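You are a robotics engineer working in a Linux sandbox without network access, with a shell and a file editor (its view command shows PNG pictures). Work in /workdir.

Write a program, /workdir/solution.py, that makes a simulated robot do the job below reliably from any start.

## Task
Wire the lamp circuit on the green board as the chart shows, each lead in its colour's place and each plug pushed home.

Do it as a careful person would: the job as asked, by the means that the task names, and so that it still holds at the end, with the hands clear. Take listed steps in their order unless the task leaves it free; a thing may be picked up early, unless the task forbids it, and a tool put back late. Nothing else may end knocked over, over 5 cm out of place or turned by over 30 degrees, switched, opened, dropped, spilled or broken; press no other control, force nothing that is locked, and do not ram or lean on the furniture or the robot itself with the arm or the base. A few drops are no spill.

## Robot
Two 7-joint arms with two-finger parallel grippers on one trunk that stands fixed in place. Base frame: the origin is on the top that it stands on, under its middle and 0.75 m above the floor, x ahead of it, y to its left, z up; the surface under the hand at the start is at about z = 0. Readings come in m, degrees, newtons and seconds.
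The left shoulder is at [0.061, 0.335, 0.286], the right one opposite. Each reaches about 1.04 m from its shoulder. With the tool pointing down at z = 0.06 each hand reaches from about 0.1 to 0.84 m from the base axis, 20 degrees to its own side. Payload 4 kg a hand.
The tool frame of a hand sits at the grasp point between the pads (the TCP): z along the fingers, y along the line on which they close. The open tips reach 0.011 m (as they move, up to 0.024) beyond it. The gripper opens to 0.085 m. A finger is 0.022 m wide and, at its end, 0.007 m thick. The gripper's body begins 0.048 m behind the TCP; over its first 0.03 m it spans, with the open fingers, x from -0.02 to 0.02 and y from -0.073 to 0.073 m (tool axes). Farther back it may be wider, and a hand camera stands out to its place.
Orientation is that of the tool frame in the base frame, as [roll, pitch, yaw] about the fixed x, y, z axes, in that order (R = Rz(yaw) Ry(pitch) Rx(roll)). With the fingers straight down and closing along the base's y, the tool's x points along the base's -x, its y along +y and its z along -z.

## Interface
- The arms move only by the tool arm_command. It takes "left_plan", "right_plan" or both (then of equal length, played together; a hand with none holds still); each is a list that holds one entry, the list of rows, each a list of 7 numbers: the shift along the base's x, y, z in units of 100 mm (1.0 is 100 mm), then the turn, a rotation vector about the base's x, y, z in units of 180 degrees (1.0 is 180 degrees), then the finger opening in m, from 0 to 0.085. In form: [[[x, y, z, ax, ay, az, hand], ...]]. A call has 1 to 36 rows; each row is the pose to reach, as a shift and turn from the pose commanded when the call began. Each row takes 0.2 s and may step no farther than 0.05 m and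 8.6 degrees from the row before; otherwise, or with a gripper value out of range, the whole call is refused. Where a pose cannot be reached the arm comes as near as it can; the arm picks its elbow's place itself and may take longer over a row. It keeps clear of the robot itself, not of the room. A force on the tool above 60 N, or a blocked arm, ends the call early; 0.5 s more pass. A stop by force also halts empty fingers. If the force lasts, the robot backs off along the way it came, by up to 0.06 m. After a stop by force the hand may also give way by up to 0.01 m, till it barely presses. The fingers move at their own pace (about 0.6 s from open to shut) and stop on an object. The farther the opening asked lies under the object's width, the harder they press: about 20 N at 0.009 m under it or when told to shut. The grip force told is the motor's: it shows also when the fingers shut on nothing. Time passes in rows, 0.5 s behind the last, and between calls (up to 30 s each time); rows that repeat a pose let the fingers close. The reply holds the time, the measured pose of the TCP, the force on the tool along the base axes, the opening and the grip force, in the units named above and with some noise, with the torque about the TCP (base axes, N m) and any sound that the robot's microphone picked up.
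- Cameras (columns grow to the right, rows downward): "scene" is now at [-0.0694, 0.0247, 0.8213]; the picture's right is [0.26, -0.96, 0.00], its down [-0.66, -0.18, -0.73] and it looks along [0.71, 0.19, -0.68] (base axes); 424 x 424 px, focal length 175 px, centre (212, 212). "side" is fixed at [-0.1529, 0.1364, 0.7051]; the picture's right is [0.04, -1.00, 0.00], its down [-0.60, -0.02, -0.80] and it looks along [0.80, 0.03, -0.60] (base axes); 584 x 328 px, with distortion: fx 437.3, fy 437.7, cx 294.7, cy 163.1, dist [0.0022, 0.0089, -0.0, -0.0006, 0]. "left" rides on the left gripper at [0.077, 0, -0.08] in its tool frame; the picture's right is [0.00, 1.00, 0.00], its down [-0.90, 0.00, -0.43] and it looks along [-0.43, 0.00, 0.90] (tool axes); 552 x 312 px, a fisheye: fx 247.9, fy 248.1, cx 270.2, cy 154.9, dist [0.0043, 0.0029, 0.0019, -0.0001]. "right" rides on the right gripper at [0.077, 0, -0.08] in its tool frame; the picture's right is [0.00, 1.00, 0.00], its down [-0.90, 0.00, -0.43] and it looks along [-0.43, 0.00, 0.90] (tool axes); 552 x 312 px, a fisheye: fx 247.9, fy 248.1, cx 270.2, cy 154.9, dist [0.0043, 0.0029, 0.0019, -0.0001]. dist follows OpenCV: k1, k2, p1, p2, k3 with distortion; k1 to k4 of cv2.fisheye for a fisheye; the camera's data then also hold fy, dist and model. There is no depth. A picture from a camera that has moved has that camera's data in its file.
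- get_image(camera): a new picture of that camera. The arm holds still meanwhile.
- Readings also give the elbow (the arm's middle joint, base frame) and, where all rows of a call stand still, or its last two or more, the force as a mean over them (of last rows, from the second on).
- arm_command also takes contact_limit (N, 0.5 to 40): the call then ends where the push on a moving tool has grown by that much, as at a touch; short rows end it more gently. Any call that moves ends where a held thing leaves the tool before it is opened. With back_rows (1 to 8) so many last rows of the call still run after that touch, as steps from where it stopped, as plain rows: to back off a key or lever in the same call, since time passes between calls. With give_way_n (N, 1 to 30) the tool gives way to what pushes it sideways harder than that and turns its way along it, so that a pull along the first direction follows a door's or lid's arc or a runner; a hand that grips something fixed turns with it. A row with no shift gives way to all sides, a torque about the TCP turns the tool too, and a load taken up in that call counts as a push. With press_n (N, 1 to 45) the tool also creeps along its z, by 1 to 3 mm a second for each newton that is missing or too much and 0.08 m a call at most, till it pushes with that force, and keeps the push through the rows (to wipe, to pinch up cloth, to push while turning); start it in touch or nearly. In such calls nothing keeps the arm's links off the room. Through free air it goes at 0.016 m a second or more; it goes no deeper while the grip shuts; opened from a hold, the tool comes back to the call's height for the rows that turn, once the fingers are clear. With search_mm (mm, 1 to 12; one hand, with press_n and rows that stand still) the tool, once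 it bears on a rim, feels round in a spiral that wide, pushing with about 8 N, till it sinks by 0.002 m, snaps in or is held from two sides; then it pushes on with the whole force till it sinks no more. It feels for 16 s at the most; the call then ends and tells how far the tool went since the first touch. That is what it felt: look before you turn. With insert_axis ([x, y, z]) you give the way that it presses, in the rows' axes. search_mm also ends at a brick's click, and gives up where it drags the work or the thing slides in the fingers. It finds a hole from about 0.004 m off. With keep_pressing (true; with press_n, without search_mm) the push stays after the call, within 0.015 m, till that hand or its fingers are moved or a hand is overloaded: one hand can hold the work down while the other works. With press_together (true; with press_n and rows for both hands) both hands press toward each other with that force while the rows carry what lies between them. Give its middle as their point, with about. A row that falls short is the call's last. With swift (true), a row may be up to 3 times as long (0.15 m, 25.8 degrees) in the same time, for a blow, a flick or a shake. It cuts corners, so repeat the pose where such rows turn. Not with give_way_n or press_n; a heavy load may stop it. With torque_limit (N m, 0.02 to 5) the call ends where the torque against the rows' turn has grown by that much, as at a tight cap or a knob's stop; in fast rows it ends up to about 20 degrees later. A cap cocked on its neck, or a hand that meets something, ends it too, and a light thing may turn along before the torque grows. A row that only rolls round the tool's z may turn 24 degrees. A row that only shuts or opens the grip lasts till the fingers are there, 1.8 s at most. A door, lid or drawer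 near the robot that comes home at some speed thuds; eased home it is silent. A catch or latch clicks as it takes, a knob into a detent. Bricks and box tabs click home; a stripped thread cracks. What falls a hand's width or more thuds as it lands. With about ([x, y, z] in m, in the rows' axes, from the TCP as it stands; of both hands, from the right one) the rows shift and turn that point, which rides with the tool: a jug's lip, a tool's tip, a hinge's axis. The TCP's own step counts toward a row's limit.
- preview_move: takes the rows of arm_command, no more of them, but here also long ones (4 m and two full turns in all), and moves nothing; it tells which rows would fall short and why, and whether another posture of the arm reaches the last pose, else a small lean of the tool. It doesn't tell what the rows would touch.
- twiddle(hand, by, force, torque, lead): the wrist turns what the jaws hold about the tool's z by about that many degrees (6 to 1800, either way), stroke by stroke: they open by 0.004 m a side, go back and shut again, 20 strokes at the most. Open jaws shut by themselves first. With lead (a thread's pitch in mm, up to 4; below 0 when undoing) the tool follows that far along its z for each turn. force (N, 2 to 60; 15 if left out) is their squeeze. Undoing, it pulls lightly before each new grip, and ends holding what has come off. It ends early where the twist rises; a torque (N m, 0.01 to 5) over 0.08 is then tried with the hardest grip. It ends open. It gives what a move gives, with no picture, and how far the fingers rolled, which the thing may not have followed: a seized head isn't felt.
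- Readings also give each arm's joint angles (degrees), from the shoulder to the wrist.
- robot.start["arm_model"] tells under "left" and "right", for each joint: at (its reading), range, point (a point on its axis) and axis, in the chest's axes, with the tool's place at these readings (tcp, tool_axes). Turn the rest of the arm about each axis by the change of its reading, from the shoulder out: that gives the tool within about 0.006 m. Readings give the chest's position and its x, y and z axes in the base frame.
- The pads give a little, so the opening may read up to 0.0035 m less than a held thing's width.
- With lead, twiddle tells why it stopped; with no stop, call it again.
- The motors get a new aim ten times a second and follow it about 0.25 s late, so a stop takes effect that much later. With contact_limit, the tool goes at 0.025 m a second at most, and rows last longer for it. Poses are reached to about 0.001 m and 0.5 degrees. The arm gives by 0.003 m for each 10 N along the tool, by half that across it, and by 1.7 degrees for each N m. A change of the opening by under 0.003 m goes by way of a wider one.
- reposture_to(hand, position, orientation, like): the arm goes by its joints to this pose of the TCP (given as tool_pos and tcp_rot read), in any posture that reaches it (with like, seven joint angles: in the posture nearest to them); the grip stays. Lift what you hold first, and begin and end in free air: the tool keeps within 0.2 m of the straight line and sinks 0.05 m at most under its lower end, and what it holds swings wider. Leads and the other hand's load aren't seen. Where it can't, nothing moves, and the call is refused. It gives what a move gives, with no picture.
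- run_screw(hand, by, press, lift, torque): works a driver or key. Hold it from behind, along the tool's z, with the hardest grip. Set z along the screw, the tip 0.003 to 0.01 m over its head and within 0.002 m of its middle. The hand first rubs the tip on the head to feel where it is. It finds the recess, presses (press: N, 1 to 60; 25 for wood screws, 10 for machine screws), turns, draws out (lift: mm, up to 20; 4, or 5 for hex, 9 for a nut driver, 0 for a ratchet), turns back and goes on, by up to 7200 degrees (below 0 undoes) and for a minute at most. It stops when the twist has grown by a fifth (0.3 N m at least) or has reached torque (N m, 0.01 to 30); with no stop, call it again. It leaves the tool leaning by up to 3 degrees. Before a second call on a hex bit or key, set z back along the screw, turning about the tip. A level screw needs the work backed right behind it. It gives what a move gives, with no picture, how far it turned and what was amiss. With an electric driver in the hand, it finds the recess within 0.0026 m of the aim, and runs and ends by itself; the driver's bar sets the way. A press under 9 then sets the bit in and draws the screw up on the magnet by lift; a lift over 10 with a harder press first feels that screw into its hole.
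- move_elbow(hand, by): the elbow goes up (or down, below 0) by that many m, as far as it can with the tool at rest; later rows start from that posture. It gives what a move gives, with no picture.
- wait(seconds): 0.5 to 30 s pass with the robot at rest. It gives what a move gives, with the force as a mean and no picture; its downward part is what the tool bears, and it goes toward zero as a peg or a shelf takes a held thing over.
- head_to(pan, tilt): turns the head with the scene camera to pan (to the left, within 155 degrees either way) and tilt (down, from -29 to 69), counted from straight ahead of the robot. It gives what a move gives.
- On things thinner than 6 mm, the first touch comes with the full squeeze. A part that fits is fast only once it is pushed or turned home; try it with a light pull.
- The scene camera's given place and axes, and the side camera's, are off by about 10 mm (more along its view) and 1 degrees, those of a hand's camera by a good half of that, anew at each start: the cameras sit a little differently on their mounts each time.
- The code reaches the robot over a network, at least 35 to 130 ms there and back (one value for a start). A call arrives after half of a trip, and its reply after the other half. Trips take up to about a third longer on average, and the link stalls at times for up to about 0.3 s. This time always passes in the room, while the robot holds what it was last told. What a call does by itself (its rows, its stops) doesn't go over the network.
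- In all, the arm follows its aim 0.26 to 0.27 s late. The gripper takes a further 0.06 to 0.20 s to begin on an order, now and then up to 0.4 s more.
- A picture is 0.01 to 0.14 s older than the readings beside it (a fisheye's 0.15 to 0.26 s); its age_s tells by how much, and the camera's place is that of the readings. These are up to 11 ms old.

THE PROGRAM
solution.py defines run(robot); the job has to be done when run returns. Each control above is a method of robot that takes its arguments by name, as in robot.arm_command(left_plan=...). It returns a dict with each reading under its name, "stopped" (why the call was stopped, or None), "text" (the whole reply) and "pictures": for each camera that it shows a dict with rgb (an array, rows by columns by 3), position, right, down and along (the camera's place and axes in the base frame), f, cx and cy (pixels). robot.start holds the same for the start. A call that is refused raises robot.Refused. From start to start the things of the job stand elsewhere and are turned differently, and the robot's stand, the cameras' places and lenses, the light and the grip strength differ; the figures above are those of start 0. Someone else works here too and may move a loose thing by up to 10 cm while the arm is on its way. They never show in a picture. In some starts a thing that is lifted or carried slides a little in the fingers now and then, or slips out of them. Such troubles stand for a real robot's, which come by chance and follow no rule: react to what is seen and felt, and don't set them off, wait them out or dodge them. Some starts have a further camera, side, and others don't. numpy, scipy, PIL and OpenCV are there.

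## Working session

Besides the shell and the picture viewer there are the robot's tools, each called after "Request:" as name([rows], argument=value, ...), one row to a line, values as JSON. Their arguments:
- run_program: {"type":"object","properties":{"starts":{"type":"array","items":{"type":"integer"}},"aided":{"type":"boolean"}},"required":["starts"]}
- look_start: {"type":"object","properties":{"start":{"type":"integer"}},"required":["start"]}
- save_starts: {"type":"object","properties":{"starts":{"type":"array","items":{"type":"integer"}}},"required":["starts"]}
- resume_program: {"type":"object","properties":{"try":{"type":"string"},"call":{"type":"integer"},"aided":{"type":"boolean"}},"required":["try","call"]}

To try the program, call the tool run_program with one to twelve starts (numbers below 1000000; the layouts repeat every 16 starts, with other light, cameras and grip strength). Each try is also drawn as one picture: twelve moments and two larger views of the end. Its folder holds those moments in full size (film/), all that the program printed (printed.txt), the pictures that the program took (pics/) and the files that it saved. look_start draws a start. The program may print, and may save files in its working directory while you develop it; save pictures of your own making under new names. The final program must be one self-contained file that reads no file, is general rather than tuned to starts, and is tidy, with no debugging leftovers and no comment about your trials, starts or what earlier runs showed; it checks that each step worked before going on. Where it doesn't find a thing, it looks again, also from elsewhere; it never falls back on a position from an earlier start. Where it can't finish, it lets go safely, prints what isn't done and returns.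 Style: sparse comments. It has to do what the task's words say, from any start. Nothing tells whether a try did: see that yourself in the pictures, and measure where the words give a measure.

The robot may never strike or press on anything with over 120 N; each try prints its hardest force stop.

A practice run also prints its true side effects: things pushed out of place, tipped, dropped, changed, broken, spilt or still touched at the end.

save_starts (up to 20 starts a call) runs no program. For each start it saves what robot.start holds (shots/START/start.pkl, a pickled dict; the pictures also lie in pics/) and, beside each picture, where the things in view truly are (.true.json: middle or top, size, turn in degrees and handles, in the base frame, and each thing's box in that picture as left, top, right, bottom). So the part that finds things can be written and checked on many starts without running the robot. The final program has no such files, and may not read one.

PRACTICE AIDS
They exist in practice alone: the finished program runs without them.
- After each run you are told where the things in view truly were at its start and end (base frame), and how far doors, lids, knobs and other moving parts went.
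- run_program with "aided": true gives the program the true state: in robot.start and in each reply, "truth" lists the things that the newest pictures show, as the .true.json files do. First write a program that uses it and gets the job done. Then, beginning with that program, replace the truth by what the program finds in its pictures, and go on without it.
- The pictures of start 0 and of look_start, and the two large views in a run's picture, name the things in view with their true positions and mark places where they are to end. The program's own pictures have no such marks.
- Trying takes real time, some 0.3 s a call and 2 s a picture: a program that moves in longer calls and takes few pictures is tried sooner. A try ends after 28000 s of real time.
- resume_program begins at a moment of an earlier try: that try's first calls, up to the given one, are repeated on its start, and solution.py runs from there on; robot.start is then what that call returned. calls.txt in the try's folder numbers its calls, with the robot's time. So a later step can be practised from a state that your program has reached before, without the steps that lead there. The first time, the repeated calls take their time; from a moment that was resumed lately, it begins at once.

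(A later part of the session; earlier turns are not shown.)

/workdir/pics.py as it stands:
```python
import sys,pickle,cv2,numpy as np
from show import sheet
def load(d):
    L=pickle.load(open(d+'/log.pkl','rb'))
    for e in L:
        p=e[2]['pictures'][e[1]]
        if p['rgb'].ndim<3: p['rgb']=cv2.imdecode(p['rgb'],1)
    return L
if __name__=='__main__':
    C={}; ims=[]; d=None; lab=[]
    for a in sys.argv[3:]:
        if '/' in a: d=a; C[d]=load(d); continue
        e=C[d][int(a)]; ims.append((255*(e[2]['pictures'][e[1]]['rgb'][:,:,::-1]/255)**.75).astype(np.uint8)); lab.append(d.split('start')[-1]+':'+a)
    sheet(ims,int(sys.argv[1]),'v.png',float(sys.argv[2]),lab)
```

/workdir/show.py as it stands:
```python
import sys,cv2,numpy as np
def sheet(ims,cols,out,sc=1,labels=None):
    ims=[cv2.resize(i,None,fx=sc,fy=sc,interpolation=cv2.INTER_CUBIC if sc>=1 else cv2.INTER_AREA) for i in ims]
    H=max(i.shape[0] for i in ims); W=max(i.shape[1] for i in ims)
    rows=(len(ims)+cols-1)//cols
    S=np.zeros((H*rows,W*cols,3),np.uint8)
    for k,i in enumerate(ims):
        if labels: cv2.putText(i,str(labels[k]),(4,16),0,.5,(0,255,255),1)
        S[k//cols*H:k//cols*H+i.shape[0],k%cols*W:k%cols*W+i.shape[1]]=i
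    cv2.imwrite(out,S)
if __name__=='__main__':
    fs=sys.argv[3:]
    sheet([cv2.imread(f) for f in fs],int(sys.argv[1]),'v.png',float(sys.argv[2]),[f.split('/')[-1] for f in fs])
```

```bash
cd /workdir && python3 pics.py 3 1.0 runs/041_start249 17 18 19 20 21 22 23 24 25 26 27 28; awk '/== take yellow \[ 0.184/,/== take red/' runs/041_start249/notes.txt | grep -v -e '^elbow' -e '^across' | cut -c1-260 | head -90
```

```text
== take yellow [ 0.184 -0.217 -0.026] to C 
   #46 129.5 arm_ l  [0.7526, 0.3851, 0.1047] [-10  28   0] F [0.12, 0.08, 0.06] w 0.0397 0.0 q [  4  48  23  81 -48  34  54] e 0.5652  
   #47 pic left 15
  seen yellow 1.0 [ 0.185 -0.218 -0.026] -61 
   #48 132.4 arm_ l  [0.7812, 0.5452, 0.0867] [-10  28   0] F [0.16, -0.34, -0.22] w 0.0397 0.1 q [-13  58  21  63 -48  45  62] e 0.5089  
   #49 pic left 16
measured 1.0 1.0 [0.8294 0.4854 0.0067] 0.195 [([0.608, 0.459, 0.045], 1), ([0.831, 0.485, 0.006], 90)]
grasp (0.0, array([0.8105, 0.4882, 0.0249]), (-8.426268065838542, 50.0), 0.03) False 
   #50 134.8 arm_ l  [0.7956, 0.516, 0.0847] [-9 39  0] F [0.12, -0.24, -0.13] w 0.0297 0.1 q [-18  55   7  75 -61  28  80] e 0.523  
   #51 136.8 arm_ l  [0.8107, 0.4881, 0.0813] [-9 50  0] F [-0.08, -0.07, 0.38] w 0.0297 0.1 q [-44  66 -45  83 -70  -8 119] e 0.4627  
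   #52 140.8 move l  [0.8109, 0.4876, 0.0813] [-9 50  0] F [-0.2, 0.9, 0.8] w 0.0297 0.0 q [-39  62 -35  83  -8  -2  50] e 0.4879  {'left hand out of reach, approached as far as the arm can': 'row 1'}
   #53 142.7 arm_ l  [0.8111, 0.4882, 0.0492] [-8 50 -1] F [0.43, 0.06, 0.2] w 0.0297 0.1 q [-40  66 -37  82  -6  -4  50] e 0.4569  
   #54 146.7 move l  [0.811, 0.4881, 0.0494] [-8 50 -1] F [0.4, 0.4, -0.1] w 0.0297 0.1 q [-29  61 -15  83  66 -14 -36] e 0.493  {'left hand out of reach, approached as far as the arm can': 'row 1'}
   #55 pic left 17
again [ 0.1471 -0.0008 -0.0006] 1.0 
   #56 148.9 arm_ l  [0.8087, 0.4893, 0.0312] [-8 50  0] F [0.2, 0.11, -0.09] w 0.0297 0.1 q [-28  62 -13  83  63 -17 -33] e 0.482  
   #57 151.3 arm_ l  [0.8088, 0.4893, 0.0314] [-8 50  0] F [-0.11, 0.21, 0.01] w 0.0129 4.4 q [-28  62 -13  83  63 -17 -33] e 0.482  
   #58 152.9 arm_ l  [0.8088, 0.4893, 0.0314] [-8 50  0] F [0.28, 0.0, 0.06] w 0.0129 40.0 q [-28  62 -13  83  63 -17 -33] e 0.482  
   #59 154.7 arm_ l  [0.7988, 0.4904, 0.062] [-8 50  0] F [-0.33, 0.12, -0.01] w 0.0129 39.8 q [-30  59 -16  86  66 -15 -35] e 0.5045  
   #60 pic left 18
hold 0.89 0.85 [0.   0.55 0.22] [0.8205 0.4866 0.0367] -0.0038 [([0.608, 0.459, 0.045], 0), ([0.821, 0.487, 0.037], 90)]
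   #61 163.7 arm_ l {'contact_limit': 3.5} [0.6643, 0.4358, 0.1496] [-65 -40   0] F [-0.4, -0.2, -0.1] w 0.0129 39.8 q [ -4  71 -43  36  70 110  48] e 0.4241  
   #62 164.7 arm_ l {'contact_limit': 3.5} [0.6643, 0.4359, 0.1497] [-65 -40   0] F [-0.33, 0.11, -0.03] w 0.0123 39.6 q [ -4  71 -43  36  70 110  48] e 0.426  
   #63 pic left 19
hold 0.85 0.85 [ 0.   -0.16  0.01] [0.653  0.4593 0.1276] 89.7311 [([0.608, 0.459, 0.045], 0), ([0.654, 0.459, 0.128], 1)]
board [0.5448 0.4782 0.032 ] 51.2405 0.9568 
aim -0.19 -1.33 
   #64 167.0 arm_ l  [0.6591, 0.4514, 0.1018] [-65 -40   0] F [-0.15, -0.04, 0.05] w 0.0123 39.6 q [ -6  73 -42  41  70 105  45] e 0.411  
   #65 pic left 20
hold 0.86 0.91 [-0.   -0.39  0.19] [0.6476 0.4748 0.0795] 89.7955 [([0.608, 0.459, 0.045], 0), ([0.648, 0.474, 0.08], 1)]
board [0.5448 0.478  0.032 ] 51.247 0.8625 
aim 0.11 -1.15 
   #66 169.1 arm_ l  [0.6452, 0.4829, 0.0878] [-65 -40   0] F [0.14, 0.12, -0.44] w 0.0123 39.7 q [-11  72 -42  48  69 101  43] e 0.4196  
   #67 171.1 move l  [0.6452, 0.4827, 0.0877] [-65 -40   0] F [-0.5, 0.7, -0.2] w 0.0123 39.9 q [ -2  67 -12  48  44  90  50] e 0.4536  {'left hand out of reach, approached as far as the arm can': 'row 1'}
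   #68 pic left 21
hold 0.87 0.83 [ 0.    0.35 -0.29] [0.6338 0.5059 0.0654] 89.7059 [([0.608, 0.459, 0.045], 0), ([0.634, 0.506, 0.065], 1)]
board [0.5448 0.478  0.032 ] 51.2674 0.8596 
aim -0.03 -1.19 
spot -0.5 0.0 
   #69 172.9 arm_ l  [0.6448, 0.4841, 0.0836] [-65 -40   0] F [-0.18, -0.14, -0.15] w 0.0123 40.1 q [ -2  67 -12  48  45  90  50] e 0.4503  
   #70 175.0 arm_ l {'contact_limit': 3.5} [0.6436, 0.483, 0.0779] [-65 -40   0] F [-1.0, -0.1, 0.0] w 0.0 30.6 q [ -2  67 -12  49  44  89  50] e 0.4477 stopped in row 8 (left hand): the held thing left the tool; the commanded pose is now the  
poke [-0.89 -0.74 -2.89] [-1.  -0.1  0. ] 
   #71 179.2 arm_ l {'contact_limit': 15} [0.644, 0.483, 0.0588] [-65 -40   0] F [0.37, 0.08, 0.27] w 0.0 31.0 q [ -2  69 -11  49  45  88  48] e 0.4379  
pressed [0.37 0.08 0.27]  
front [-0.7032 -0.2859 -7.9935] 
   #72 181.0 arm_ l  [0.6441, 0.483, 0.0589] [-65 -40   0] F [0.22, -0.01, 0.13] w 0.026 0.1 q [ -2  69 -11  49  45  88  49] e 0.4384  
   #73 183.1 arm_ l  [0.655, 0.4596, 0.0908] [-65 -40   0] F [0.19, 0.18, 0.37] w 0.026 0.1 q [  1  68 -11  44  44  93  51] e 0.4418  
== push C 
   #74 184.8 arm_ l  [0.6489, 0.4712, 0.1174] [-65 -42   0] F [-0.01, 0.19, -0.13] w 0.026 0.2 q [  0  66 -10  45  44  95  52] e 0.4585  
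   #75 pic left 22
board [0.545 0.478 0.032] 51.2441 0.873 
aim -0.13 -1.06 
close look 
stands C 0.02 0.11 [-0.  -0.  13.1] [([0.608, 0.459, 0.045], 1), ([0.652, 0.534, 0.038], 90)]
   #76 187.0 arm_ l  [0.6402, 0.4933, 0.0998] [-65 -42   0] F [0.11, 0.06, -0.16] w 0.026 0.0 q [ -2  66 -10  48  45  91  51] e 0.4571  
   #77 188.6 arm_ l  [0.6402, 0.4932, 0.0998] [-65 -42   0] F [0.0, 0.03, -0.01] w 0.006 0.0 q [ -2  66 -10  48  45  91  51] e 0.4571  
   #78 190.3 arm_ l  [0.6403, 0.4932, 0.0998] [-65 -42   0] F [-0.05, 0.19, 0.12] w 0.0001 31.7 q [ -2  66 -10  48  45  91  51] e 0.4571  
neck width 0.0001 
   #79 191.9 arm_ l  [0.6403, 0.4932, 0.0998] [-65 -42   0] F [0.2, -0.09, -0.14] w 0.026 0.0 q [ -2  66 -10  48  45  91  51] e 0.4571  
   #80 194.0 arm_ l  [0.6513, 0.4679, 0.1294] [-65 -42   0] F [-0.14, -0.01, 0.08] w 0.026 0.0 q [  1  66 -10  43  44  97  53] e 0.4571  
!! Trying again: no plug went home in socket C.
   #81 196.4 arm_ l  [0.6523, 0.4682, 0.1832] [-65 -15   0] F [-0.1, 0.02, -0.12] w 0.026 0.1 q [-14  52 -21  52  30  85  60] e 0.546  
   #82 198.8 arm_ l  [0.6809, 0.3654, 0.3151] [-39   3   0] F [-0.25, 0.07, 0.06] w 0.0849 0.1 q [-11  47 -23  36  15  96  36] e 0.5734  
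   #83 pic left 23
board [0.5449 0.4769 0.032 ] 51.2296 0.9012 
  seen red 0.96 [ 0.117 -0.255 -0.026] -6 
  seen red 0.89 [-0.312 -0.213 -0.026] 174 
  seen yellow 0.95 [ 0.109 -0.049  0.006] -111 
  seen blue 0.95 [ 0.175 -0.162 -0.026] -11 
  seen blue 0.91 [-0.246 -0.078 -0.026] 169 
== take yellow [ 0.109 -0.049  0.006] to C 
   #84 204.8 arm_ l  [0.529, 0.5284, 0.1356] [-60  28   0] F [-0.24, 0.37, 0.01] w 0.04 0.1 q [-64  48 -44  89   4  53  88] e 0.5716  
   #85 206.7 move l  [0.5291, 0.5285, 0.1365] [-60  28   0] F [1.1, 0.8, 0.1] w 0.04 0.0 q [-50  41 -18  89 -20  56 108] e 0.6045  {'left hand out of reach, approached as far as the arm can': 'row 1'}
   #86 pic left 24
  seen yellow 1.0 [ 0.11  -0.048  0.006] -111 
  seen yellow 0.7 [0.059 0.008 0.006] 69 
   #87 210.0 arm_ l  [0.6378, 0.5959, 0.1395] [-60  28   0] F [0.01, 0.04, 0.35] w 0.04 0.1 q [-44  56 -15  55 -16  73 100] e 0.5203  
   #88 pic left 25
measured 0.79 0.68 [0.6543 0.5304 0.0356] -36.9982 [([0.608, 0.459, 0.045], 1), ([0.655, 0.531, 0.038], 90)]
shift [0.6543 0.5306 0.0549] -98.5587 0 0.024 0 0 
   #89 212.6 arm_ l  [0.638, 0.5956, 0.1868] [-60  15   0] F [0.02, 0.53, 0.04] w 0.04 0.1 q [-35  51  -9  51  -8  78  92] e 0.5515  
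   #90 215.4 arm_ l  [0.654, 0.5314, 0.2064] [-98   0   0] F [0.18, 0.1, 0.25] w 0.0244 0.0 q [-22  49 -10  50   8  82 113] e 0.5621  
   #91 217.4 arm_ l  [0.6547, 0.5321, 0.0916] [-98   0   0] F [-0.04, -0.38, 0.04] w 0.0244 0.2 q [-23  55  -8  60   7  66 113] e 0.5287  
   #92 219.9 arm_ l {'contact_limit': 5} [0.6562, 0.5315, 0.0686] [-98   0   0] F [0.7, 0.5, 0.6] w 0.0244 0.1 q [-23  56  -8  61   7  63 113] e 0.5227 stopped in row 9 (left hand): the force on the tool changed by as much as was asked; the c 
   #93 221.9 arm_ l  [0.6563, 0.5315, 0.0689] [-98   0   0] F [0.22, -0.18, 1.03] w 0.0112 0.3 q [-23  56  -8  61   7  63 113] e 0.5221  
   #94 223.5 arm_ l  [0.6565, 0.5312, 0.0687] [-98   0   0] F [0.4, -0.67, 1.85] w 0.0005 30.1 q [-23  56  -8  61   7  63 113] e 0.5215  
!! Trying again: the yellow plug lay awkwardly.
   #95 225.2 arm_ l  [0.6564, 0.5312, 0.0689] [-98   0   0] F [-0.22, 0.33, 1.31] w 0.0143 0.0 q [-23  56  -8  61   7  63 113] e 0.5187  
   #96 227.2 arm_ l  [0.6559, 0.531, 0.108] [-98   0   0] F [0.26, 0.16, 0.38] w 0.0143 0.0 q [-23  54  -9  59   7  67 113] e 0.538  
   #97 229.1 arm_ l  [0.6551, 0.5326, 0.1865] [-98   0   0] F [-0.32, -0.21, 0.22] w 0.0143 0.1 q [-23  50  -9  52   7  79 114] e 0.5567  
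```

View /workdir/v.png

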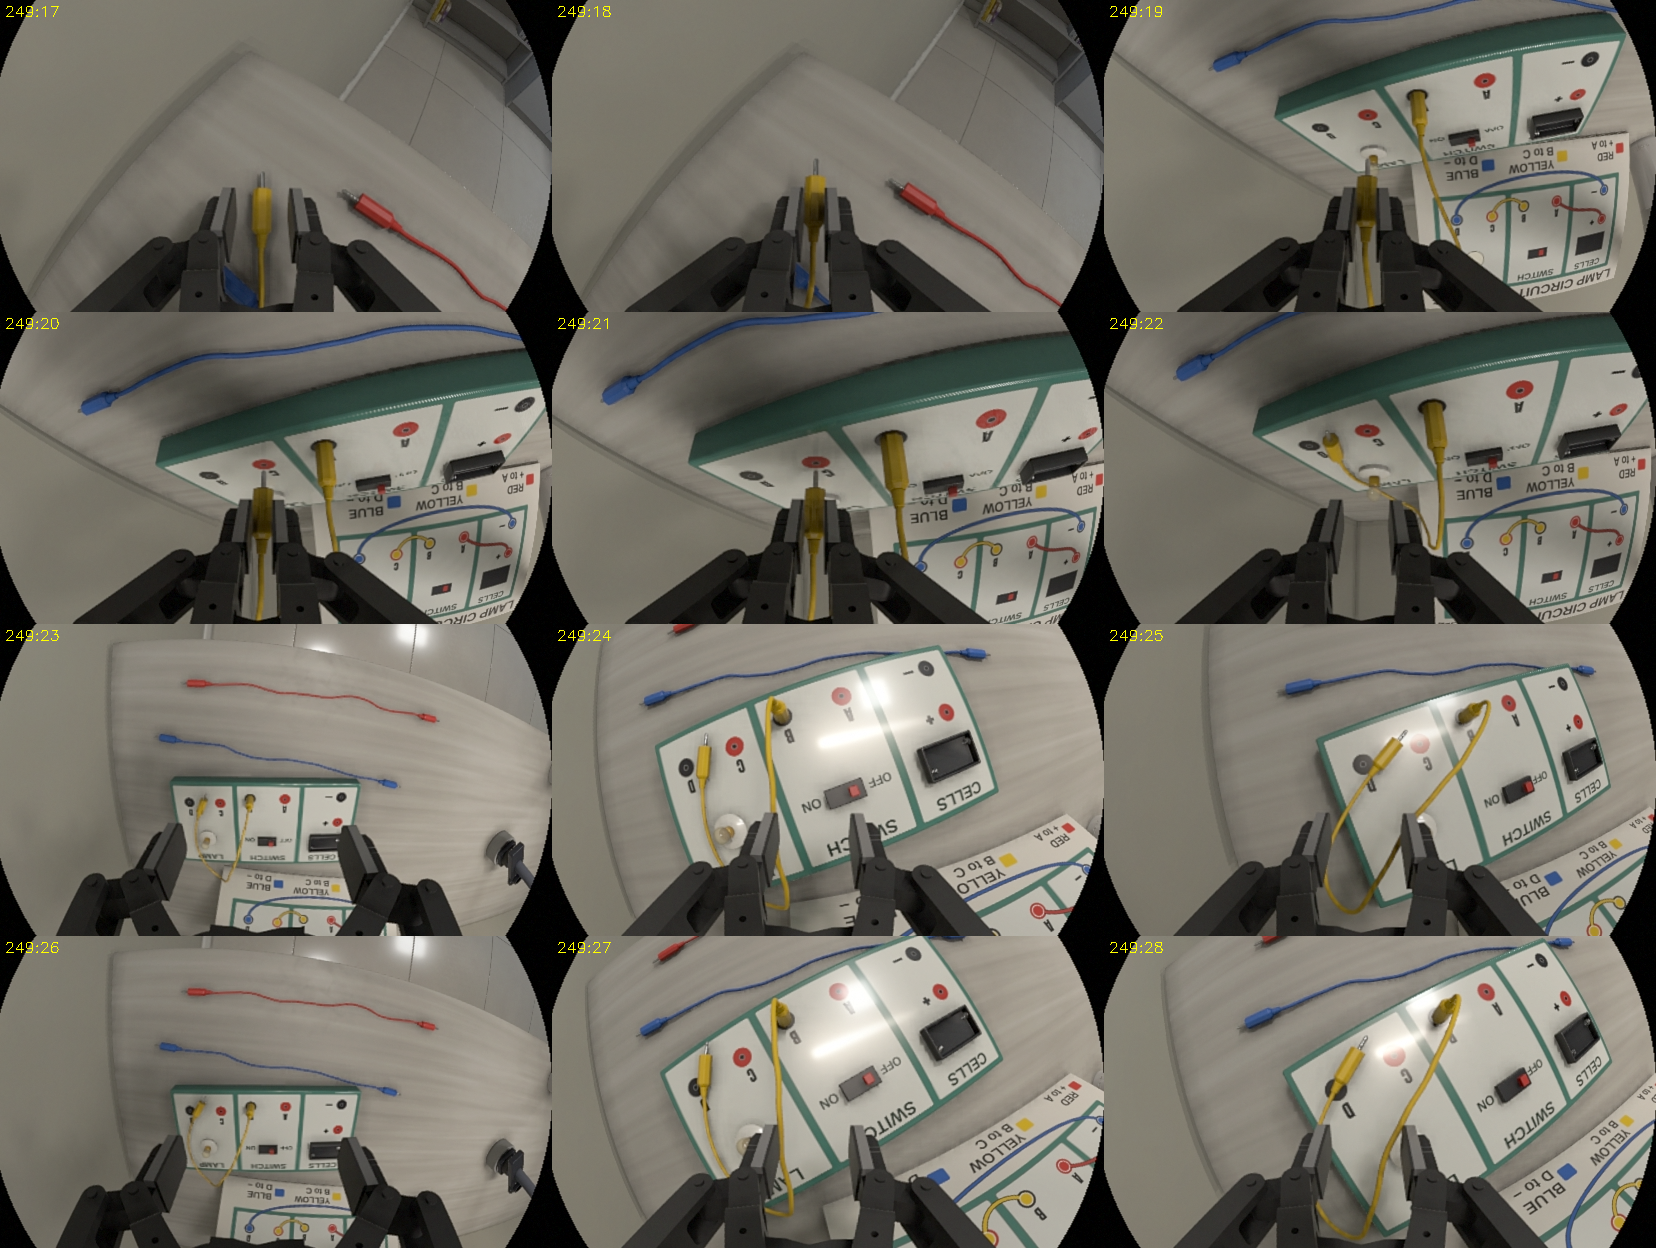

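```bash
cd /workdir && cat src/b_vision.py src/c_plug.py
```

```text
# ---------------------------------------------------------------- pictures

class View:
    """A picture with its camera; mount is the correction to the camera's given pose."""

    def __init__(self, picture, mount=None):
        self.rgb = np.asarray(picture["rgb"], np.float32)
        u, _, v = np.linalg.svd(np.column_stack([picture[k] for k in ("right", "down", "along")]))
        self.given = Frame(picture["position"], u @ v)
        self.f = np.array([picture["f"], picture.get("fy", picture["f"])])
        self.centre = np.array([picture["cx"], picture["cy"]])
        self.fisheye = picture.get("model") == "fisheye"
        self.k = picture.get("dist")
        self.set_mount(np.zeros(6) if mount is None else mount)
        self.grey = self.rgb @ np.float32([0.3, 0.59, 0.11])
        lit = self.rgb[self.grey > max(40.0, np.percentile(self.grey, 50))]
        cast = np.median(lit / lit.mean(1, keepdims=True), 0) if len(lit) else np.ones(3)
        self.balanced = (self.rgb / cast).astype(np.float32)

    def set_mount(self, mount):
        self.camera = self.given.nudged(mount)

    def project(self, points):
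        q = self.camera.into(points)
        if not self.fisheye:
            return q[..., :2] / np.maximum(q[..., 2:], 1e-3) * self.f + self.centre
        r = np.hypot(q[..., 0], q[..., 1]) + 1e-12
        t = np.minimum(np.arctan2(r, q[..., 2]), 1.5)
        k, t2 = self.k, t * t
        m = t * (1 + t2 * (k[0] + t2 * (k[1] + t2 * (k[2] + t2 * k[3])))) / r
        return q[..., :2] * m[..., None] * self.f + self.centre

    def sees(self, points):
        uv = self.project(points)
        return ((uv > 3) & (uv < np.array(self.grey.shape[::-1]) - 4)).all(-1)

    def sample(self, image, points):
        uv = self.project(points).astype(np.float32)
        flat = uv.reshape(-1, uv.shape[-2], 2) if uv.ndim > 2 else uv.reshape(1, -1, 2)
        out = cv2.remap(image, flat[..., 0], flat[..., 1], cv2.INTER_LINEAR)
        return out.reshape(uv.shape[:-1] + image.shape[2:])

    def unroll(self, image, frame, xs, ys):
        """The image as it lies on the xy plane of frame; rows run along y."""
        x, y = np.meshgrid(xs, ys)
        return self.sample(image, frame.out(np.stack([x, y, 0 * x], -1)))

    def tint(self, colour):
        """How much of the colour each pixel has; zero on anything grey."""
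        r, g, b = np.moveaxis(self.balanced, -1, 0)
        return {"red": r - 1.25 * np.maximum(g, b) + 0.25 * np.minimum(g, b),
                "yellow": np.minimum(g - b, 1.3 * (r - b)),
                "blue": np.minimum(b - (r + g) / 2, 2 * (b - g))}[colour]

    def share(self, colour):
        """From 0 to 1: how surely each pixel is of a lead's colour, in light or shade."""
        r, g, b = np.moveaxis(self.balanced, -1, 0)
        strength = self.tint(colour) / (self.balanced.max(-1) + 20)
        if colour == "red":
            strength = strength * np.clip((0.7 - (g - b) / np.maximum(r - b, 1)) / 0.3, 0, 1)
        if colour == "yellow":
            strength = strength * np.clip(((g - b) / np.maximum(r - b, 1) - 0.35) / 0.2, 0, 1)
        return np.clip((strength - 0.1) / 0.2, 0, 1).astype(np.float32)


def find_edges(view, image, points, outward, reach, least):
    """Where the image rises most steeply near each point, searched across the outline."""
    uv = view.project(points)
    along = view.project(points + 1e-4 * outward[1]) - uv
    normal = unit(np.stack([along[:, 1], -along[:, 0]], 1) + 1e-12)
    normal *= np.sign(((view.project(points + 1e-4 * outward[0]) - uv) * normal).sum(1))[:, None]
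    steps = np.arange(-reach - 1, reach + 1.01, 0.25)
    q = uv[:, None] + steps[None, :, None] * normal[:, None]
    profile = map_coordinates(image, [q[..., 1], q[..., 0]], order=3, cval=np.nan)
    inside = np.isfinite(profile).all(1)
    rise = np.nan_to_num(profile[:, 4:] - profile[:, :-4])
    k = np.clip(rise.argmax(1), 1, rise.shape[1] - 2)
    a, b, c = (rise[np.arange(len(k)), k + j] for j in (-1, 0, 1))
    offset = steps[2:-2][k] + 0.125 * (a - c) / np.minimum(a - 2 * b + c, -1e-6)
    good = inside & (b > least) & (b >= a) & (b >= c)
    return uv[good] + offset[good, None] * normal[good], normal[good], good


def misfit(view, points, found):
    uv, normal, good = found
    return ((view.project(points[good]) - uv) * normal).sum(1)


def softened(errors, scale):
    return np.sign(errors) * scale * np.sqrt(np.log1p((errors / scale) ** 2))


def solve(residuals, start):
    return least_squares(residuals, start, x_scale=1e-3, max_nfev=25).x


# ---------------------------------------------------------------- board and chart

def print_outline(rings):
    """Points on the dark-to-light edges of the board's print, and the directions across and along."""
    points, across = [], []
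    for left, right in PANELS:
        for y in np.linspace(-0.078, 0.078, 21):
            points += [(left, y, 0), (right, y, 0)]
            across += [(1, 0, 0), (-1, 0, 0)]
        for x in np.linspace(left + 0.007, right - 0.007, 13):
            points += [(x, -PANEL_HALF, 0), (x, PANEL_HALF, 0)]
            across += [(0, 1, 0), (0, -1, 0)]
    for x, y in SOCKETS.values() if rings else ():
        for a in range(0, 360, 18):
            points.append(np.array([x, y, 0]) + RING_R * heading(a))
            across.append(heading(a))
    across = np.array(across, float)
    return np.array(points), np.stack([across, np.cross(UP, across)])


def pattern_features(rgb):
    level = np.log(rgb.mean(-1) + 25)
    green = (rgb[..., 1] - rgb[..., 0]) / (rgb.mean(-1) + 25)
    both = np.dstack([level, 2 * np.clip(green, -0.4, 0.4)]).astype(np.float32)
    return cv2.GaussianBlur(both, (0, 0), 0.9) - cv2.GaussianBlur(both, (0, 0), 3.0)


def print_pattern(cell):
    x, y = np.meshgrid(np.arange(-0.18, 0.18, cell / 4), np.arange(-0.1, 0.1, cell / 4))
    rgb = np.full(x.shape + (3,), 125, np.float32)
    rgb[(abs(x) < BOARD_HALF[0]) & (abs(y) < BOARD_HALF[1])] = (40, 85, 70)
    for left, right in PANELS:
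        rgb[(x > left) & (x < right) & (abs(y) < PANEL_HALF)] = 165
    for px, py, length, width, _ in PARTS[:2]:
        rgb[(abs(x - px) < length) & (abs(y - py) < width)] = 30
    for name, (sx, sy) in SOCKETS.items():
        rgb[np.hypot(x - sx, y - sy) < RING_R] = (150, 40, 35) if name in RED_RINGS else 40
    size = (x.shape[1] // 4, x.shape[0] // 4)
    return pattern_features(cv2.resize(rgb, size, interpolation=cv2.INTER_AREA))


def match_print(view, frames, half_x, half_y, scale=1.0):
    """The best match of the board's print in the xy planes of the frames: score, frame."""
    pattern, cell = print_pattern(0.004), 0.004 * scale
    xs, ys = np.arange(-half_x, half_x, cell), np.arange(-half_y, half_y, cell)
    best = (0.0, None)
    for frame in frames:
        features = pattern_features(view.unroll(view.balanced, frame, xs, ys))
        noise = 0.01 * (np.indices(features.shape).sum(0) % 2).astype(np.float32)
        _, score, _, (i, j) = cv2.minMaxLoc(cv2.matchTemplate(features + noise, pattern, cv2.TM_CCOEFF_NORMED))
        if score > best[0]:
            best = (score, Frame(frame.out([xs[i] + 0.178 * scale, ys[j] + 0.098 * scale, 0]), frame.R))
    return best


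def spot_board(view, near=None, lifts=(0.0,)):
    """Score and frame of the board as it seems; lifts allow for a camera that sits higher or lower than given."""
    if near is None:
        frames = [Frame.level(0.5, 0.2, BOARD_TOP + lift, yaw) for yaw in range(0, 360, 4) for lift in lifts]
        return match_print(view, frames, 0.7, 0.7)
    frames = [Frame.level(*near.o[:2], BOARD_TOP + lift, near.yaw + turn)
              for turn in range(-45, 46, 3) for lift in lifts]
    return match_print(view, frames, 0.34, 0.26)


def guess_mount(views, seeming):
    """The board, and the shift of the camera on its mount that makes the views agree on it."""
    effects = np.vstack([np.hstack([np.eye(3)[:, :2], -view.given.R]) for view in views])
    x = np.linalg.lstsq(effects, np.concatenate([board.o - BOARD_TOP * UP for board in seeming]), rcond=None)[0]
    return Frame.level(x[0], x[1], BOARD_TOP, azimuth(sum(board.R[:, 0] for board in seeming))), np.r_[x[2:], 0, 0, 0]


def fit_board(views, board, mount, free_mount, reaches):
    """Fit the board's place, and if asked the camera's mount: board, mount, share of edges met."""
    points, directions = print_outline(True)
    x = np.r_[board.o[:2], np.radians(board.yaw), mount if free_mount else []]

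    def placed(x):
        for view in views:
            view.set_mount(x[3:] if free_mount else mount)
        return Frame.level(x[0], x[1], BOARD_TOP, np.degrees(x[2]))

    def errors(x):
        world = placed(x).out(points)
        return np.concatenate([misfit(v, world, f) for v, f in zip(views, found)])

    for reach in reaches:
        board = placed(x)
        found = [find_edges(v, v.grey, board.out(points), directions @ board.R.T, reach, 8) for v in views]
        x = solve(lambda x: np.r_[softened(errors(x), reach / 5), 30 * x[3:], x[:2] - board.o[:2]], x)
    board = placed(x)
    in_sight = sum(view.sees(board.out(points)).sum() for view in views)
    return board, x[3:] if free_mount else mount, (abs(errors(x)) < 0.8).sum() / max(in_sight, 100)


def drawing_frame(x, y, yaw):
    return Frame([x, y, DRAWING_HEIGHT], Rot.from_euler("ZX", [yaw, 90 - CHART_LEAN], degrees=True).as_matrix())


def spot_chart(view, board):
    """The frame of the drawing on the chart, or None."""
    frames = [drawing_frame(*board.out([0, back, 0])[:2], board.yaw + turn)
              for back in np.arange(0.1, 0.42, 0.015) for turn in range(-36, 37, 4)]
    score, frame = match_print(view, frames, 0.46, 0.135, DRAWING_SCALE)
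    if score < 0.3:
        return None
    points, directions = print_outline(False)
    points = points * DRAWING_SCALE
    for reach in (6, 4, 3, 2):
        found = find_edges(view, view.grey, frame.out(points), directions @ frame.R.T, reach, 8)
        frame = frame.nudged(solve(
            lambda d: np.r_[softened(misfit(view, frame.nudged(d).out(points), found), reach / 4), 5 * d], np.zeros(6)))
    return frame if (abs(misfit(view, frame.out(points), found)) < 0.8).sum() > 0.4 * len(points) else None


def read_dots(view, drawing):
    """The colour of the dot on each socket of the drawing, where it can be told."""
    shares = {colour: view.share(colour) for colour in COLOURS}
    dots = {}
    for name, (x, y) in SOCKETS.items():
        spots = drawing.out([DRAWING_SCALE * np.array([x, y, 0]) + 0.0025 * heading(a) for a in range(0, 360, 45)])
        votes = sorted((view.sample(shares[colour], spots).mean(), colour) for colour in COLOURS)
        if votes[-1][0] > 0.6 and votes[-2][0] < 0.3:
            dots[name] = votes[-1][1]
    return dots


# ---------------------------------------------------------------- plugs

class Plug(Frame):
    """Origin in the front face of the body, z out along the pin, y across (level, or along the jaws)."""

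    @classmethod
    def pointing(cls, front, axis, across=None):
        across = unit(np.cross(axis, UP) if across is None else across - (across @ axis) * axis)
        return cls(front, np.column_stack([np.cross(across, axis), across, axis]))

    @property
    def axis(self):
        return self.R[:, 2]

    @property
    def middle(self):
        return self.at(BODY / 2)

    @property
    def dip(self):
        return float(np.degrees(np.arcsin(-self.axis[2])))

    def at(self, back):
        return self.o - np.multiply.outer(back, self.axis)

    def nudged(self, d):
        frame = super().nudged(d)
        return Plug(frame.o, frame.R)

    def slid(self, forward):
        return Plug(self.at(-forward), self.R)

    def inside(self, frame):
        return Plug(frame.into(self.o), frame.R.T @ self.R)

    def carried_by(self, frame):
        return Plug(frame.out(self.o), frame.R @ self.R)


def plug_probes():
    """Points back and aside from the front face, weighted for what is and is not coloured there."""
    groups = (([(b, s) for b in np.arange(0.002, 0.027, 0.004) for s in (-0.004, 0, 0.004)], 0.8),
              ([(b, 0) for b in (0.031, 0.034, 0.038, 0.042)], 0.2),
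              ([(b, s) for b in np.arange(0.002, 0.042, 0.005) for s in (-0.0095, 0.0095)], -0.5),
              ([(b, s) for b in (0.033, 0.037) for s in (-0.0065, 0.0065)], -0.15),
              ([(b, s) for b in (-0.002, -0.006, -0.010) for s in (-0.004, 0, 0, 0, 0.004)], -0.5))
    return (np.array([p for points, _ in groups for p in points]),
            np.array([weight / len(points) for points, weight in groups for _ in points]))


def plug_scores(view, share, middles, axes):
    """How well the picture shows a plug at each middle along each axis; 1 at best."""
    probes, weights = plug_probes()
    middles, axes = np.broadcast_arrays(middles, axes)
    aside = unit(np.cross(axes, middles - view.camera.o))
    points = (middles[..., None, :] + (BODY / 2 - probes[:, :1]) * axes[..., None, :]
              + probes[:, 1:] * aside[..., None, :])
    return view.sample(share, points) @ weights


def match_plug(view, share, middle):
    """The best level plug near a point: score, plug."""
    axes = np.array([heading(turn) for turn in range(0, 360, 5)])
    for step, span in ((0.003, range(-3, 4)), (0.001, range(-2, 3))):
        spots = middle + step * np.array([(i, j, 0) for i in span for j in span])
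        scores = plug_scores(view, share, spots[:, None], axes)
        i, j = np.unravel_index(scores.argmax(), scores.shape)
        middle = spots[i]
    return float(scores[i, j]), Plug.pointing(middle + axes[j] * BODY / 2, axes[j])


def spot_plugs(view, colour, area, half_x, half_y):
    """Plugs of a colour that seem to lie in the xy plane of area: (score, plug)."""
    cell, share = 0.0015, view.share(colour)
    xs, ys = np.arange(-half_x, half_x, cell), np.arange(-half_y, half_y, cell)
    thick = cv2.GaussianBlur(view.unroll(share, area, xs, ys), (0, 0), 0.005 / cell)
    found = []
    for _ in range(24):
        _, peak, _, (i, j) = cv2.minMaxLoc(thick)
        if peak < 0.42:
            break
        cv2.circle(thick, (i, j), int(0.02 / cell), 0, -1)
        found.append(match_plug(view, share, area.out([xs[i], ys[j], 0])))
    return found


def at_height(view, points, heights):
    """Where the camera's rays through points meet heights."""
    eye = view.camera.o
    return eye + np.asarray((heights - eye[2]) / (points[..., 2] - eye[2]))[..., None] * (points - eye)


def cross_bearings(first, second, colour, seen):
    """The plug in space, from how it seems to lie in the first view and from the second: score, plug."""
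    ray = unit(seen.middle - first.camera.o)
    middles = at_height(first, seen.middle, np.arange(PLUG_R, 0.11, 0.002))
    axes = unit(seen.axis + np.tan(np.radians(np.arange(-45, 61, 5)))[:, None] * ray)
    middles = middles[:, None, None] + np.arange(-0.006, 0.0061, 0.002)[:, None] * axes[:, None]
    axes = np.broadcast_to(axes[:, None], middles.shape)
    scores = sum(plug_scores(view, view.share(colour), middles, axes) for view in (first, second)) / 2
    best = np.unravel_index((scores - 0.1 * abs(axes[..., 2])).argmax(), scores.shape)
    return float(scores[best]), Plug.pointing(middles[best] + axes[best] * BODY / 2, axes[best])


def plug_outline(view, plug, front=True):
    """The coloured part's outline as the camera sees it, in the plug's frame: points, directions."""
    eye, axis = plug.into(view.camera.o), np.array([0.0, 0.0, 1.0])
    facing = unit(eye * [1, 1, 0])
    aside = np.cross(axis, facing)
    points, inward, along = [], [], []
    for start, end, first, last, count in ((0, BODY, PLUG_R, PLUG_R, 12), (BODY, NECK, PLUG_R, NECK_R, 3),
                                           (NECK, SLEEVE, NECK_R, SLEEVE_R, 4)):
        for part in (np.arange(count) + 1) / (count + 1):
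            for side in (aside, -aside):
                points.append((first + part * (last - first)) * side - (start + part * (end - start)) * axis)
                along.append(unit((last - first) * side - (end - start) * axis))
                inward.append(unit((last - first) * -axis - (end - start) * side))
    rim = facing * (-1 if eye[2] > 0 else 1)
    for a in np.radians([-50, -40, -30, -20, 20, 30, 40, 50] if front else []):
        points.append(PLUG_R * (np.cos(a) * rim + np.sin(a) * aside))
        inward.append(-axis)
        along.append(np.cos(a) * aside - np.sin(a) * rim)
    return np.array(points), np.array([inward, along])


def fit_plug(views, colour, plug, slack, reaches=(4, 2.5, 1.5), front=True):
    """Refine a plug's pose; slack is how far it may be off along and about its axes. Gives plug, share met."""
    tints = [view.tint(colour) for view in views]
    d = np.zeros(6)

    def errors(d):
        now = plug.nudged(d)
        return np.concatenate([misfit(v, now.out(o[0]), f) for v, o, f in zip(views, outlines, found)])

    for reach in reaches:
        now = plug.nudged(d)
        outlines = [plug_outline(view, now, front) for view in views]
        found = [find_edges(view, tint, now.out(points), directions @ now.R.T, reach, 4)
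                 for view, tint, (points, directions) in zip(views, tints, outlines)]
        d = solve(lambda d: np.r_[softened(errors(d), reach / 3), 0.6 * d / np.r_[slack, 0.01]], d)
    return plug.nudged(d), (abs(errors(d)) < 1.3).sum() / sum(len(o[0]) for o in outlines)


def slide_plug(view, colour, plug, slides, front=True):
    """Which slide along its axis best fits the plug's front and shoulder: score, slide."""
    points, (inward, _) = plug_outline(view, plug, front)
    ends = abs(inward[:, 2]) > 0.3
    moved = plug.out(points[ends]) + slides[:, None, None] * plug.axis
    share = view.share(colour)
    contrast = sum(view.sample(share, moved + step * inward[ends] @ plug.R.T) * np.sign(step)
                   for step in (0.0005, 0.0012, -0.0005, -0.0012)).mean(1) / 2
    scores = plug_scores(view, share, plug.at(BODY / 2 - slides), plug.axis)
    best = (scores + (0.5 if front else 4) * contrast).argmax()
    return float(scores[best]), float(slides[best])
```

```bash
cd /workdir && python3 pics.py 3 1.0 runs/041_start249 60 63 64 65 66 67 68 69 70 73 74 75 97 98 99; cp v.png v2.png; python3 pics.py 3 1.0 runs/041_start249 99 100 101 102 103 104 110 111 115;  awk '/== take blue \[ 0.142/,/== take blue \[ 0.144/' runs/041_start249/notes.txt | grep -v -e '^elbow' -e '^across' | cut -c1-220 | head -90; sed -n 48,130p runs/040_start249/calls.txt | tr '\n' ';'
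```

```text
== take blue [ 0.142 -0.081  0.006] to D 
   #381 825.5 arm_ l  [0.6674, 0.4055, 0.2227] [108   5   0] F [0.4, -0.5, 0.9] w 0.0402 0.1 q [ 14  52  51  53 -33  88 -83] e 0.5433  
   #382 828.4 arm_ l  [0.6645, 0.4137, 0.1368] [135  28   0] F [0.19, -0.08, 0.2] w 0.0402 0.0 q [  12   73   57   26  -29  107 -121] e 0.4044  
   #383 pic left 100
  seen blue 0.87 [ 0.142 -0.081  0.006] 84 
  seen blue 0.7 [ 0.157 -0.099 -0.026] -86 
   #384 832.0 arm_ l  [0.715, 0.5331, 0.1574] [100   5   0] F [0.04, 0.04, 0.13] w 0.0402 0.0 q [ -4  65  47  33 -36  90 -72] e 0.4604  
   #385 pic left 101
measured 0.9 0.85 [0.6994 0.5338 0.0393] 1.949 [([0.511, 0.333, 0.045], 0), ([0.7, 0.534, 0.039], 90)]
shift [0.6995 0.5336 0.0587] -42.1143 0 0.024 0 180 
   #386 834.2 arm_ l  [0.7151, 0.5328, 0.1875] [100   5   0] F [0.5, -0.24, 0.47] w 0.0402 0.1 q [ -5  63  47  30 -36  94 -73] e 0.4684  
   #387 839.7 arm_ l  [0.6999, 0.5358, 0.2057] [-42   0   0] F [0.6, 1.0, -0.2] w 0.0244 0.0 q [-12  58  26  32 -22  92  67] e 0.5051  
   #388 840.7 arm_ l  [0.6999, 0.5358, 0.2061] [-42   0   0] F [-0.24, -0.38, -0.01] w 0.0244 0.0 q [-12  58  26  32 -22  92  67] e 0.5062  
   #389 842.8 arm_ l  [0.7015, 0.5382, 0.0945] [-42   0   0] F [-0.16, 0.27, -0.06] w 0.0244 0.0 q [-10  63  24  43 -22  78  70] e 0.4778  
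   #390 845.4 arm_ l {'contact_limit': 5} [0.7, 0.5349, 0.0656] [-42   0   0] F [-0.29, -0.18, 0.05] w 0.0244 0.1 q [-10  64  24  46 -22  74  70] e 0.4685  
   #391 847.0 arm_ l  [0.7, 0.5349, 0.0656] [-42   0   0] F [-0.03, -0.02, -0.02] w 0.0112 0.1 q [-10  64  24  46 -22  74  70] e 0.4664  
   #392 848.7 arm_ l  [0.7001, 0.5349, 0.0661] [-42   0   0] F [0.14, 0.09, 0.62] w 0.0094 40.1 q [-10  64  24  46 -22  74  70] e 0.4664  
!! Trying again: the blue plug lay awkwardly.
   #393 849.9 arm_ l {'contact_limit': 8} [0.6988, 0.5348, 0.0732] [-42   0   0] F [0.1, -0.1, -0.4] w 0.0 28.4 q [-10  63  24  46 -22  74  70] e 0.4723 stopped in row 2 (left hand): the held thing left the tool; the com
   #394 851.8 arm_ l  [0.6995, 0.5344, 0.0743] [-42   0   0] F [-0.15, -0.05, -0.17] w 0.014 0.0 q [-10  63  24  46 -22  74  70] e 0.4718  
   #395 853.8 arm_ l  [0.6991, 0.5346, 0.1151] [-42   0   0] F [0.14, -0.21, 0.58] w 0.014 0.0 q [-10  61  24  43 -21  79  69] e 0.4861  
   #396 855.7 arm_ l  [0.6988, 0.5358, 0.1868] [-42   0   0] F [0.13, -0.1, 0.11] w 0.014 0.1 q [-12  58  24  35 -20  89  67] e 0.5033  
   #397 858.3 arm_ l  [0.6781, 0.372, 0.3195] [-39   3   0] F [-0.02, -0.2, 0.48] w 0.0853 0.0 q [  3  46  25  37 -20  98  51] e 0.5783  
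   #398 pic left 102
board [0.5452 0.4769 0.032 ] 51.2127 0.8951 
  seen blue 0.73 [ 0.141 -0.081  0.006] 79 
  seen blue 0.66 [ 0.148 -0.092 -0.026] -111 
  seen blue 0.65 [ 0.133 -0.06   0.006] 104 
== take blue [ 0.141 -0.081  0.006] to D 
   #399 865.7 arm_ l  [0.6589, 0.4099, 0.2207] [108   5   0] F [-1.0, -0.6, -0.2] w 0.0395 0.0 q [ 16  52  55  56 -36  88 -81] e 0.5391  
   #400 868.4 arm_ l  [0.6546, 0.415, 0.1377] [130  28   0] F [0.14, -0.38, 0.0] w 0.0395 0.0 q [  17   71   62   37  -31  101 -112] e 0.4181  
   #401 pic left 103
  seen blue 0.89 [ 0.141 -0.083  0.006] 79 
  seen blue 0.71 [ 0.155 -0.1   -0.026] -86 
   #402 872.0 arm_ l  [0.7181, 0.5269, 0.1587] [100   5   0] F [0.31, -0.11, -0.19] w 0.0395 0.0 q [ -3  65  51  33 -40  91 -72] e 0.4566  
   #403 pic left 104
measured 0.92 0.89 [0.699  0.5324 0.0392] 1.2218 [([0.511, 0.333, 0.045], 0), ([0.699, 0.533, 0.039], 90)]
shift [0.6991 0.5323 0.0586] -42.9199 0 0.024 0 180 
   #404 874.2 arm_ l  [0.7186, 0.5261, 0.1868] [100   5   0] F [0.21, 0.06, 0.39] w 0.0395 0.1 q [ -4  64  51  28 -40  95 -74] e 0.4641  
   #405 879.6 arm_ l  [0.7001, 0.5356, 0.2066] [-41   0   0] F [0.2, 0.1, 0.3] w 0.0234 0.0 q [-11  59  28  31 -24  93  66] e 0.5023  
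   #406 880.9 arm_ l  [0.6999, 0.5351, 0.2065] [-43   0   0] F [-0.06, 0.12, -0.06] w 0.0234 0.1 q [-11  59  28  31 -24  93  68] e 0.5008  
   #407 882.9 arm_ l  [0.6994, 0.5333, 0.0946] [-43   0   0] F [0.05, 0.43, -0.46] w 0.0234 0.0 q [ -8  62  28  46 -26  77  72] e 0.4794  
   #408 885.5 arm_ l {'contact_limit': 5} [0.6989, 0.5357, 0.0645] [-43   0   0] F [-0.21, -0.17, 0.14] w 0.0234 0.1 q [ -9  64  28  47 -26  73  72] e 0.4671  
   #409 887.2 arm_ l  [0.699, 0.5357, 0.065] [-43   0   0] F [0.04, -0.12, 0.81] w 0.0122 0.7 q [ -9  64  28  47 -26  73  72] e 0.4676  
   #410 889.0 arm_ l  [0.699, 0.5349, 0.0685] [-43   0   0] F [-1.16, -0.51, 4.93] w 0.0 31.9 q [ -8  64  28  47 -26  73  72] e 0.4697  
!! Trying again: the blue plug lay awkwardly.
   #411 891.3 arm_ l  [0.699, 0.5349, 0.0687] [-43   0   0] F [0.04, -0.04, 1.18] w 0.014 0.0 q [ -8  64  28  47 -26  74  72] e 0.4717  
   #412 893.3 arm_ l  [0.6983, 0.535, 0.1072] [-43   0   0] F [-0.32, -0.01, 0.27] w 0.014 0.0 q [ -9  61  28  45 -25  78  71] e 0.4849  
   #413 895.1 arm_ l  [0.6983, 0.5335, 0.1842] [-43   0   0] F [0.14, -0.07, 0.39] w 0.014 0.1 q [-10  58  28  36 -23  89  69] e 0.505  
   #414 897.8 arm_ l  [0.6771, 0.3717, 0.3171] [-39   3   0] F [0.15, -0.23, 0.28] w 0.0847 0.1 q [  4  45  30  39 -23  97  52] e 0.5797  
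   #415 pic left 105
board [0.5451 0.4773 0.032 ] 51.1119 0.8642 
  seen blue 0.74 [ 0.144 -0.081  0.006] 84 
  seen blue 0.65 [ 0.155 -0.093 -0.026] -106 
== take blue [ 0.144 -0.081  0.006] to D 
48 128.0 s arm_command;49 128.1 s get_image;50 130.2 s arm_command;51 132.2 s arm_command;52 137.7 s move_elbow;53 139.6 s arm_command;54 141.4 s move_elbow;55 141.6 s get_image;56 143.7 s arm_command;57 145.5 s arm_command;58 146.8 s arm_command;59 148.4 s arm_command;60 150.3 s arm_command;61 153.5 s arm_command;62 156.1 s move_elbow;63 158.7 s arm_command;64 158.9 s get_image;65 165.1 s arm_command;66 165.2 s get_image;67 167.8 s arm_command;68 167.9 s get_image;69 170.2 s arm_command;70 171.7 s move_elbow;71 173.6 s arm_command;72 176.8 s move_elbow;73 178.7 s arm_command;74 178.8 s get_image;75 180.9 s arm_command;76 182.7 s arm_command;77 184.6 s arm_command;78 186.4 s arm_command;79 186.5 s get_image;80 195.5 s arm_command;81 196.3 s arm_command;82 196.4 s get_image;83 198.7 s arm_command;84 198.8 s get_image;85 200.8 s arm_command;86 200.9 s get_image;87 202.7 s arm_command;88 205.1 s arm_command;89 209.3 s arm_command;90 210.8 s arm_command;91 212.4 s arm_command;92 214.2 s arm_command;93 214.4 s get_image;94 216.8 s arm_command;95 219.2 s arm_command;96 221.4 s reposture_to;97 221.5 s get_image;98 228.8 s arm_command;99 228.9 s get_image;100 231.6 s arm_command;101 231.7 s get_image;102 233.9 s arm_command;103 235.8 s arm_command;104 237.6 s arm_command;105 237.7 s get_image;106 239.8 s arm_command;107 241.7 s arm_command;108 243.5 s arm_command;109 245.6 s arm_command;110 247.6 s arm_command;111 250.2 s arm_command;112 254.5 s arm_command;113 254.6 s get_image;114 262.0 s arm_command;115 262.9 s arm_command;116 263.0 s get_image;117 265.6 s arm_command;118 265.8 s get_image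;119 268.0 s arm_command;120 269.8 s arm_command;121 271.7 s arm_command;122 271.8 s get_image;123 273.9 s arm_command;124 275.7 s arm_command;125 277.3 s arm_command;126 279.2 s arm_command;127 279.3 s get_image;128 287.9 s arm_command;129 292.1 s arm_command;130 292.2 s get_image;
```

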